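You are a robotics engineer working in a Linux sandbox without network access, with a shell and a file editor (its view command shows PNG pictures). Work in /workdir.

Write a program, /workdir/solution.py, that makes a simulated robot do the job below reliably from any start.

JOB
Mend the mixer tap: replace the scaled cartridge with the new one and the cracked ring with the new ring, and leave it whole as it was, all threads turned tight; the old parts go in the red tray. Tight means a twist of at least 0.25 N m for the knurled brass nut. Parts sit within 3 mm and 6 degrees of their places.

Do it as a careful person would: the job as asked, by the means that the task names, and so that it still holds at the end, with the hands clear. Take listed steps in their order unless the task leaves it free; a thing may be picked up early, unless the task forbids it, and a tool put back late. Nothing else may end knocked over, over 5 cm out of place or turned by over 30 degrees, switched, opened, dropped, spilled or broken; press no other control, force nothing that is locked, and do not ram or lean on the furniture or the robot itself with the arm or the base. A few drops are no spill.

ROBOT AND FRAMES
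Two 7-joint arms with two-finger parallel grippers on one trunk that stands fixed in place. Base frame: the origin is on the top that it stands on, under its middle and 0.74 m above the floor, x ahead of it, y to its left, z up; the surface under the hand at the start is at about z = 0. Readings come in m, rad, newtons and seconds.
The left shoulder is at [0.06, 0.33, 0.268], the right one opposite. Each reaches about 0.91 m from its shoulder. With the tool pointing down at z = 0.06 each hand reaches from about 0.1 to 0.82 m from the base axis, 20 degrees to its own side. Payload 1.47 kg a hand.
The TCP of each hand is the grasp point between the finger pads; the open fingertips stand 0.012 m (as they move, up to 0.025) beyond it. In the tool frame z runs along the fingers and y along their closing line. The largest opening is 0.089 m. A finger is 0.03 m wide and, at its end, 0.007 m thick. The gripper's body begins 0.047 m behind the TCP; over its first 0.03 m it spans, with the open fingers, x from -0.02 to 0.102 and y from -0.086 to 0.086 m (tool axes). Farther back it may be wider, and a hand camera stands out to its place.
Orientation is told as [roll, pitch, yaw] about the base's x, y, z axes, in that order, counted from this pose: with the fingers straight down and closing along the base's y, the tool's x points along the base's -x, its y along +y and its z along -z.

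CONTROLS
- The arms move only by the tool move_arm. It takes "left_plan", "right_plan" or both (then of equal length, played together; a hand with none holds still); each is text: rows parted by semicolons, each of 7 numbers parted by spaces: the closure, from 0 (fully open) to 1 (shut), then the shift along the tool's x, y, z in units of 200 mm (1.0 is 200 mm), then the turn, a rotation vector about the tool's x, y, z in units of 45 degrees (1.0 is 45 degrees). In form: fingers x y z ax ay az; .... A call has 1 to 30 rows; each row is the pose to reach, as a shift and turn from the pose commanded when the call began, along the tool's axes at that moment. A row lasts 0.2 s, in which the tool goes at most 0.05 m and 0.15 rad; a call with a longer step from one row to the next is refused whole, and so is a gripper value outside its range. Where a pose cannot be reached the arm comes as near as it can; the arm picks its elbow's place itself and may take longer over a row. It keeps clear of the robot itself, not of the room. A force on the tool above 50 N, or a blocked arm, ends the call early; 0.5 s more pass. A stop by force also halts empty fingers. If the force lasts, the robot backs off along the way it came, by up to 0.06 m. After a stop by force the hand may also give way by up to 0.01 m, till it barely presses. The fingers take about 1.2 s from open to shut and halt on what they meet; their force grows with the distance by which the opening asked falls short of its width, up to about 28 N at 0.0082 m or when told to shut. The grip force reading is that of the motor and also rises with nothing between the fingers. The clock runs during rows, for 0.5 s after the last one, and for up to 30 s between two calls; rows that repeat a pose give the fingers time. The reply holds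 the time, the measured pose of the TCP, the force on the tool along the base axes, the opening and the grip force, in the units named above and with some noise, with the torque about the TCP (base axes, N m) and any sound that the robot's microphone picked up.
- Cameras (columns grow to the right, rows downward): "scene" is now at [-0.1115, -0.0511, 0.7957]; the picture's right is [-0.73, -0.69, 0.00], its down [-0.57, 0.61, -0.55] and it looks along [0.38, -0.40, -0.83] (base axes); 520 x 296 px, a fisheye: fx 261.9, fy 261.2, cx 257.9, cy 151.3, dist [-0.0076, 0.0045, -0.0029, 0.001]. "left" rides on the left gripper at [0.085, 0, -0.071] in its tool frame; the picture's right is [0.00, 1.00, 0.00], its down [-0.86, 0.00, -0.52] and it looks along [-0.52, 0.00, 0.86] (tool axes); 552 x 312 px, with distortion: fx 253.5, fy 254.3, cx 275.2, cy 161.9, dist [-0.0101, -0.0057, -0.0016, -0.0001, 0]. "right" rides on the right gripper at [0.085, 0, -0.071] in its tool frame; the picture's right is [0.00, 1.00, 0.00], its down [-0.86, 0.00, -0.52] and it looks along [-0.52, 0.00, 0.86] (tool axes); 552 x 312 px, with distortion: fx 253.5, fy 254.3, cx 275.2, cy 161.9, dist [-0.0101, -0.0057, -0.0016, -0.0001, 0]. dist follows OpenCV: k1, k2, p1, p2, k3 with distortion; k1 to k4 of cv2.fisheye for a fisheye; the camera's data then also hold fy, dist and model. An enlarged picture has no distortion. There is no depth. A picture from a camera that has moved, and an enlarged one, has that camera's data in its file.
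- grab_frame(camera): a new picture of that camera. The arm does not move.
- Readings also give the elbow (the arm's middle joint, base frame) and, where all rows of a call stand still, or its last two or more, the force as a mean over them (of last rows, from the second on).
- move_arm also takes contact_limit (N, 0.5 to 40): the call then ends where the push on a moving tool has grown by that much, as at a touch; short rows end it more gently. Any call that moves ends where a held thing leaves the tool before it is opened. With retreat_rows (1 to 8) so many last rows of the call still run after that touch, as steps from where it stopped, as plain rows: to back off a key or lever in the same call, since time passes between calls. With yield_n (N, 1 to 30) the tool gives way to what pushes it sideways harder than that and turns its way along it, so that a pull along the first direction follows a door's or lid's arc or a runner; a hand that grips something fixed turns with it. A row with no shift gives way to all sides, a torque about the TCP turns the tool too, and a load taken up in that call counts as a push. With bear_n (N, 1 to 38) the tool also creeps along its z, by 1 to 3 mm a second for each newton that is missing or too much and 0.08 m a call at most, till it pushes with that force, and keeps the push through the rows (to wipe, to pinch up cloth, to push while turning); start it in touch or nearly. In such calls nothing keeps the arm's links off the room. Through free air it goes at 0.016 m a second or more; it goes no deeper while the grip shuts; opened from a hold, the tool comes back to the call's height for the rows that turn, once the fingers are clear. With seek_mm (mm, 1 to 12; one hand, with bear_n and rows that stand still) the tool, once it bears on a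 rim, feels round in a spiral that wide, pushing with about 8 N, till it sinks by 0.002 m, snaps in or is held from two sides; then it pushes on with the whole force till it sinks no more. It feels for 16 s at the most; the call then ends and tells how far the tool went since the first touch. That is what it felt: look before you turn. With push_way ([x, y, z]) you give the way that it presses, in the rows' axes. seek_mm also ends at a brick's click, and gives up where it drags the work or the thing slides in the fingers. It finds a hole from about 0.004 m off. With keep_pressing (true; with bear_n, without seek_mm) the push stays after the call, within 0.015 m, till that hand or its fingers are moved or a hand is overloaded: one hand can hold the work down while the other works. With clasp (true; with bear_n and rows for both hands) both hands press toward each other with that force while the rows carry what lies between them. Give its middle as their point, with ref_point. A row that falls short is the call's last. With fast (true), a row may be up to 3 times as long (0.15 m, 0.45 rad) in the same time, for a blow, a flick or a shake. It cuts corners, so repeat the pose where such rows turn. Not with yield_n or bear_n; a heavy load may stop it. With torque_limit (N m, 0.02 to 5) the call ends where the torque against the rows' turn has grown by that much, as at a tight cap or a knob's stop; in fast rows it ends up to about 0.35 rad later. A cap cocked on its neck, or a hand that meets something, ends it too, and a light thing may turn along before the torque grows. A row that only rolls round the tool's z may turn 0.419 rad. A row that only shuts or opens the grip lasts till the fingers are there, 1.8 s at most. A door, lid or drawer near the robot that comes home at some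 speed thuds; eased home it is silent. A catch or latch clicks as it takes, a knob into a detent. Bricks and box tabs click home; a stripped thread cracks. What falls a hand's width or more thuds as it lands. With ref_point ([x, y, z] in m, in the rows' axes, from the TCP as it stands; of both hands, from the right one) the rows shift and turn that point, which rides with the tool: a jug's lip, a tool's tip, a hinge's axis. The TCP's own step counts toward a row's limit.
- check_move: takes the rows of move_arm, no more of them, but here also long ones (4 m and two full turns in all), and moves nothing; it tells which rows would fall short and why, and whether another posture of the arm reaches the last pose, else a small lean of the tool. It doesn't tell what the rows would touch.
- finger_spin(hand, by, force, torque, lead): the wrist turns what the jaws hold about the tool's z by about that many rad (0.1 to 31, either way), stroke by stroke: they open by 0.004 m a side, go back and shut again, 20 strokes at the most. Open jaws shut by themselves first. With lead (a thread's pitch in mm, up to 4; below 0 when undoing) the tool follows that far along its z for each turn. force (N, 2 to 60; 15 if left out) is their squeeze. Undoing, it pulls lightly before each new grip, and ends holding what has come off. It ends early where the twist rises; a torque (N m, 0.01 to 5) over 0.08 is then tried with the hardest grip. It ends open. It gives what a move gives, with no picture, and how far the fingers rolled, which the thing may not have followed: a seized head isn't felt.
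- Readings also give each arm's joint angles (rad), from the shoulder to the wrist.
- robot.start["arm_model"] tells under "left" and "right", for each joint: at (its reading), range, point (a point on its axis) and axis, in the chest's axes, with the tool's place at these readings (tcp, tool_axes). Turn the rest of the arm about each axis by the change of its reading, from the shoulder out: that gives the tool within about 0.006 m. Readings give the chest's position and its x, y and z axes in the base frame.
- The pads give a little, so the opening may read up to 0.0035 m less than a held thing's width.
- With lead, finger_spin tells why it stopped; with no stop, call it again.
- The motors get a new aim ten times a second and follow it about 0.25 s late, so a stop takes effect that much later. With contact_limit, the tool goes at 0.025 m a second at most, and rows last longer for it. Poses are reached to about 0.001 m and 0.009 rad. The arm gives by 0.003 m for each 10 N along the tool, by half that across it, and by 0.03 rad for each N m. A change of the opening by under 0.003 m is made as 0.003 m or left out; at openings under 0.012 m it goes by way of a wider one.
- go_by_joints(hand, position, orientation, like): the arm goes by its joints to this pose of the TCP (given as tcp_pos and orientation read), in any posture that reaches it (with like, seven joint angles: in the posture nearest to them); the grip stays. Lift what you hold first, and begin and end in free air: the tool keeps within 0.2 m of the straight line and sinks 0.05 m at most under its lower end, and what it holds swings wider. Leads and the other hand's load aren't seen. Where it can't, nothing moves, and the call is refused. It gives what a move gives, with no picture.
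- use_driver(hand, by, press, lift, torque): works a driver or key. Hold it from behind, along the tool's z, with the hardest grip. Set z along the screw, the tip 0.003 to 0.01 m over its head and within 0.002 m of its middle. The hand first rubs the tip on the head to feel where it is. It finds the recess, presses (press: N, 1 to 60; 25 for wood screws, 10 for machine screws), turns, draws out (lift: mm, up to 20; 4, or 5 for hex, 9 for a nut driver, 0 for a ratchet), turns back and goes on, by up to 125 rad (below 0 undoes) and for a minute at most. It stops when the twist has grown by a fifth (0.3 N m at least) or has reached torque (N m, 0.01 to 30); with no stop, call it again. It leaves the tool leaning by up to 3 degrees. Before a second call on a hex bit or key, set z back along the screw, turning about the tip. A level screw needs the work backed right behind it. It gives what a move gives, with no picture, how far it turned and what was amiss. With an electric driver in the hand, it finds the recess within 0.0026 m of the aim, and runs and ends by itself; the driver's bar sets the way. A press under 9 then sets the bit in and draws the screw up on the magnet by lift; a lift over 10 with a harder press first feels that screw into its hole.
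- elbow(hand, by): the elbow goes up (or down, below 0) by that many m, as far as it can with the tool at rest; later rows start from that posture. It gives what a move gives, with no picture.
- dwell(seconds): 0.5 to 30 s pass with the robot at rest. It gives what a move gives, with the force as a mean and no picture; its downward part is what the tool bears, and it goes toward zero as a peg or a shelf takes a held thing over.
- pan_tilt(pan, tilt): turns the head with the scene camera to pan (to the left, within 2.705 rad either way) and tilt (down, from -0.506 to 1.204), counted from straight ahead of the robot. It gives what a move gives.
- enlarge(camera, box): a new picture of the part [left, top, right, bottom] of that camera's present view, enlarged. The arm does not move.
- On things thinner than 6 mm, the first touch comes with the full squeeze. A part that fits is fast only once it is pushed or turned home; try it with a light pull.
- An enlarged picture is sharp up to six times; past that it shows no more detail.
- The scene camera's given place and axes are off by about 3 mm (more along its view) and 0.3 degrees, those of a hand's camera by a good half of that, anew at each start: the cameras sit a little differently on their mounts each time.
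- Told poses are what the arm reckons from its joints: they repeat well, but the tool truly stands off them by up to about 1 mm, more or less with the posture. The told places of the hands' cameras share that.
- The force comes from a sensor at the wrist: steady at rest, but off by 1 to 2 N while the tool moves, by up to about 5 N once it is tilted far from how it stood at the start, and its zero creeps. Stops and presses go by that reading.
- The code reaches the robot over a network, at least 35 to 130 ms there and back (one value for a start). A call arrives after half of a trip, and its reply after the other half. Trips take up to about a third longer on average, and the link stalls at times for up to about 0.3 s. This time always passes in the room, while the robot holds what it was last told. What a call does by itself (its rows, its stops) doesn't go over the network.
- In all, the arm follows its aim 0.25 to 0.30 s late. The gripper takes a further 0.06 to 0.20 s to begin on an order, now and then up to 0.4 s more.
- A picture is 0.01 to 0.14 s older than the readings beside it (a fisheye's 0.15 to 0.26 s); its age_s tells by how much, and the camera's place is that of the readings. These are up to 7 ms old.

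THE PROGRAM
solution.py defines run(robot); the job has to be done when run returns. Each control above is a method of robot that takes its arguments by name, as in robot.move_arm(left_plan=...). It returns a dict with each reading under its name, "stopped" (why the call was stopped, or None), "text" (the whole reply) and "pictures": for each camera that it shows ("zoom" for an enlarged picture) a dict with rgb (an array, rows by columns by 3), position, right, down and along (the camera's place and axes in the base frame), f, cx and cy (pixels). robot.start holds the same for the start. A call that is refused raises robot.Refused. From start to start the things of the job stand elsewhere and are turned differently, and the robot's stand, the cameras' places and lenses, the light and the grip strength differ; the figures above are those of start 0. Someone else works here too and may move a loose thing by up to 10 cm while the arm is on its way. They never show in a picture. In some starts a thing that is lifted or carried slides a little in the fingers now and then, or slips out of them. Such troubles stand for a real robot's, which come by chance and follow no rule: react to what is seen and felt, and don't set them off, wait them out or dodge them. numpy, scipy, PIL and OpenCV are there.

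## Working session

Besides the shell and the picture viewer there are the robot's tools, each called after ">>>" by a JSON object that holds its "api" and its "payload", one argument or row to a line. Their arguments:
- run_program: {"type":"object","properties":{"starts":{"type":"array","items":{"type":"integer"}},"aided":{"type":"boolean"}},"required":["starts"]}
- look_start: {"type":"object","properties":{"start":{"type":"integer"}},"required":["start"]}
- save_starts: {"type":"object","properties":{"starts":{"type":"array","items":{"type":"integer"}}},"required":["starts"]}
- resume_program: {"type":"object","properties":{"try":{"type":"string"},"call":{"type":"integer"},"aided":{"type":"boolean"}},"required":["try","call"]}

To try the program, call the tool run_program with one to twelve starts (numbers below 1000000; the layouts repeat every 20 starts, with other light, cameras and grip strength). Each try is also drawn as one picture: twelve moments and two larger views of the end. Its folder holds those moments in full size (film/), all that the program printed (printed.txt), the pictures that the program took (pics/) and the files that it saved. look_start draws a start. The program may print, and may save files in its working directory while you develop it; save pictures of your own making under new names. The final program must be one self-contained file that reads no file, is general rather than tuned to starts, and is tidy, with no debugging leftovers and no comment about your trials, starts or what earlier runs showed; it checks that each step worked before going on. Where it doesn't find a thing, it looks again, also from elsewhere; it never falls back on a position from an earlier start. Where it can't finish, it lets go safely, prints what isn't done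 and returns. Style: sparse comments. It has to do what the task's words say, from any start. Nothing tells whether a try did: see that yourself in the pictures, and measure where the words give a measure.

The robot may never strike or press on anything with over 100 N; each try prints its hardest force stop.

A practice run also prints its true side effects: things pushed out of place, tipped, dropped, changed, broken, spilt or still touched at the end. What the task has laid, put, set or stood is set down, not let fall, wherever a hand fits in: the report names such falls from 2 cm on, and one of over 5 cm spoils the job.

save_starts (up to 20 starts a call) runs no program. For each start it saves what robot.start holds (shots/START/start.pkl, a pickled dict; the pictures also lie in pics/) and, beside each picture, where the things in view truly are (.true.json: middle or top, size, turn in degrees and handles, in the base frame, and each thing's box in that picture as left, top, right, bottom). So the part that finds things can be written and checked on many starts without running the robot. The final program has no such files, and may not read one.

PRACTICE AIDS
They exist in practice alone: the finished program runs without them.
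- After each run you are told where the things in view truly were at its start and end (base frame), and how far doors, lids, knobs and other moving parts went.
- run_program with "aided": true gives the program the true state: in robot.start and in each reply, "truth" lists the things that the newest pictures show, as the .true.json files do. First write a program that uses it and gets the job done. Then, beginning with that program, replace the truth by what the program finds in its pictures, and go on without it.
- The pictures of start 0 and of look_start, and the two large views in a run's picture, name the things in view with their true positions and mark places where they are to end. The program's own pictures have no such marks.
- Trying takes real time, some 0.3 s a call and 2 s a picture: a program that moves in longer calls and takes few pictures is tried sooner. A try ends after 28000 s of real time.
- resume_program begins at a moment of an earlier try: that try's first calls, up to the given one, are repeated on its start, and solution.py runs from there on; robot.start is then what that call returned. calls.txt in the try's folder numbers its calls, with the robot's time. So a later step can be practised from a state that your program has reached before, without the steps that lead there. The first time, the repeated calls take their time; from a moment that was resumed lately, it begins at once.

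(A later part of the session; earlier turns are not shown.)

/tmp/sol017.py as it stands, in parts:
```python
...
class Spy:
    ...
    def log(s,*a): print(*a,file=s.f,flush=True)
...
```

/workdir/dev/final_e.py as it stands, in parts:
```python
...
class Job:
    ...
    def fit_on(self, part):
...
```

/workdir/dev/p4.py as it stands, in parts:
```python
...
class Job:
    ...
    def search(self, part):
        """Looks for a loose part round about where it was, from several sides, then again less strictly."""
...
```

View /workdir/pics/m.png

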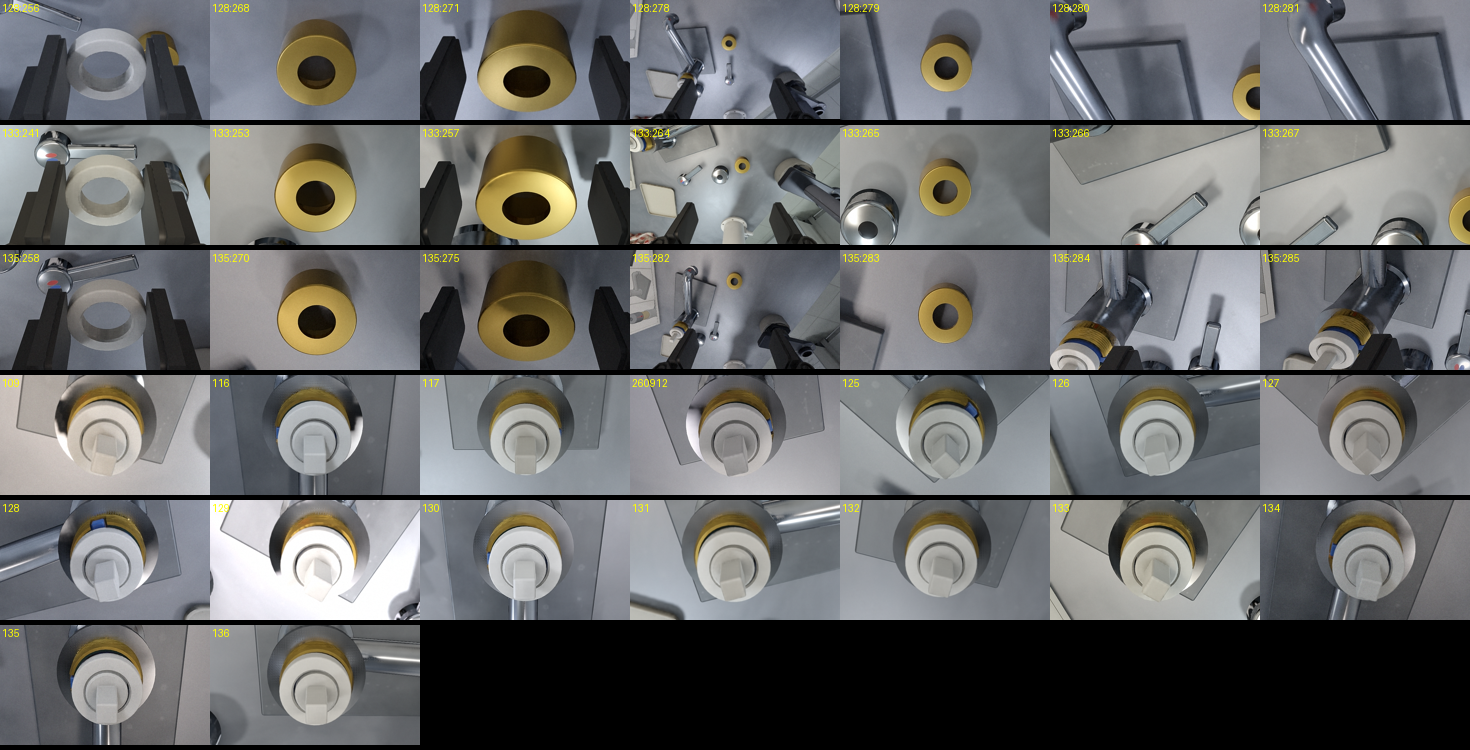

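```bash
cd /workdir && python3 - <<'E'
import glob,re,collections
ok=[];C=collections.Counter()
for f in sorted(glob.glob('runs/0[2-5]*/log.txt')):
    L=open(f).read().split('\n')
    if any('TESTDROP' in l for l in L): continue
    M=[(i,l) for i,l in enumerate(L) if re.match(r'\d+ [\d.]+ ',l)]
    for k,(i,l) in enumerate(M):
        if 'left the tool' in l:
            C[l.split()[2].split('/')[0]]+=1
            if 'nut' in l.split()[2]: print('SLIP',f[5:-8],l.split()[2],re.search(r'\[[^]]*\]',l)[0],'| before:',M[k-1][1].split()[2].split('/')[-1],re.search(r' g [\d.]+ \d+',M[k-1][1])[0])
        if l.split()[2]=='fit_on:nut/pick' and k+1<len(M) and 'left the tool' not in M[k+1][1]:
            g=re.search(r' g ([\d.]+) (\d+)',l);z=re.search(r'F \[[^,]*, [^,]*, ([^]]*)\]',M[k+1][1]);ok.append((float(g[1]),int(g[2]),float(z[1])))
import numpy as np
ok=np.array(ok);print(len(ok),'held: gap/force/weight',np.percentile(ok,[5,50,95],axis=0).T);print(C)
for r in sorted(glob.glob('runs/05[0-5]_start*')):
    c=[l.split()[-1] for l in open(f'{r}/calls.txt') if l[0].isdigit()]
    if 'finger_spin' in c:
        n=c.index('finger_spin');C['tries']+=1;C['search just before nut']+='grab_frame' in c[n-42:n]
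print(C['tries'],C['search just before nut'])
E
```

```text
SLIP 026_start5 fit_on/offer:nut/sight_tap/travel [0.3698, -0.1078, 0.1974] | before: pick:nut  g 0.0461 27
SLIP 026_start8 fit_on/put_aside/park/set_down:nut/travel [0.3477, 0.0982, 0.2009] | before: pull_off:nut  g 0.0451 28
SLIP 026_start9 fit_on/offer:nut/sight_tap/travel [0.191, 0.11, 0.201] | before: pick:nut  g 0.0451 28
SLIP 037_start47 put_aside/park/set_down:nut/travel [0.2718, -0.1003, 0.1998] | before: travel  g 0.0452 27
SLIP 037_start55 fit_on/offer:nut/sight_tap/travel [0.1871, -0.1064, 0.1942] | before: pick:nut  g 0.046 27
SLIP 038_start59 put_aside/park/set_down:nut/travel [0.3629, 0.0578, 0.201] | before: pull_off:nut  g 0.046 27
SLIP 054_start25 fit_on/offer:nut/sight_tap/travel [0.4287, 0.1688, 0.2006] | before: pick:nut  g 0.0461 28Traceback (most recent call last):
  File "<stdin>", line 14, in <module>
    return _quantile_unchecked(
        a, q, axis, out, overwrite_input, method, keepdims, weights)
    return _ureduce(a,
                    func=_quantile_ureduce_func,
    ...<5 lines>...
                    overwrite_input=overwrite_input,
                    method=method)
    r = func(a, **kwargs)
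    result = _quantile(arr,
                       quantiles=q,
    ...<2 lines>...
                       out=out,
                       weights=wgt)
    slices_having_nans = np.isnan(arr[-1, ...])
                                  ~~~^^^^^^^^^
IndexError: index -1 is out of bounds for axis 0 with size 0
```

```bash
cd /workdir && python3 - <<'E'
import glob,re,collections,numpy as np
ok=[];C=collections.Counter()
for f in sorted(glob.glob('runs/0[2-5]*/log.txt')):
    L=open(f).read().split('\n')
    if any('TESTDROP' in l for l in L): continue
    M=[l for l in L if re.match(r'\d+ [\d.]+ ',l)]
    for k,l in enumerate(M):
        w=l.split()[2]
        if 'left the tool' in l: C[(re.search(r':(\w+)',w) or [0,'?'])[1]]+=1
        if re.fullmatch(r'fit_on(:nut/pick|/pick:nut)',w) and k+1<len(M) and 'left the tool' not in M[k+1]:
            g=re.search(r' g ([\d.]+) (\d+)',l);z=re.search(r'F \[[^,]*, [^,]*, ([^]]*)\]',M[k+1]);ok.append((float(g[1]),int(g[2]),float(z[1])))
print(len(ok),'held: gap/force/weight',np.percentile(ok,[5,50,95],axis=0).T);print(C)
T=collections.Counter()
for r in sorted(glob.glob('runs/0[45]*_start*')):
    c=[l.split()[-1] for l in open(f'{r}/calls.txt') if l[0].isdigit()]
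    if 'finger_spin' in c and not glob.glob(r+'/log.txt'):
        n=c.index('finger_spin');T['tries']+=1;T['search just before nut']+='grab_frame' in c[n-42:n]
print(T)
E
md5sum solution.py dev/final_e.py; grep -nE "open\(|truth|pickle|time\.|print\(" solution.py
```

```text
55 held: gap/force/weight [[ 0.0451  0.0456  0.068 ]
 [ 0.     27.     28.    ]
 [-1.66   -0.8    -0.17  ]]
Counter({'cover': 14, 'lever': 7, 'nut': 7, 'scaled_cartridge': 1, 'new_cartridge': 1})
Counter({'tries': 59, 'search just before nut': 3})
9f0d2a9bedbab89adec81d9b53fffbb2  solution.py
9f0d2a9bedbab89adec81d9b53fffbb2  dev/final_e.py
784:    def footprint(self):
1622:        print(f"Stopped: {trouble}. Not done: {', '.join(left) or 'the last look'}.")
1624:        print("The tap is mended, and the old parts are in the red tray.")
```

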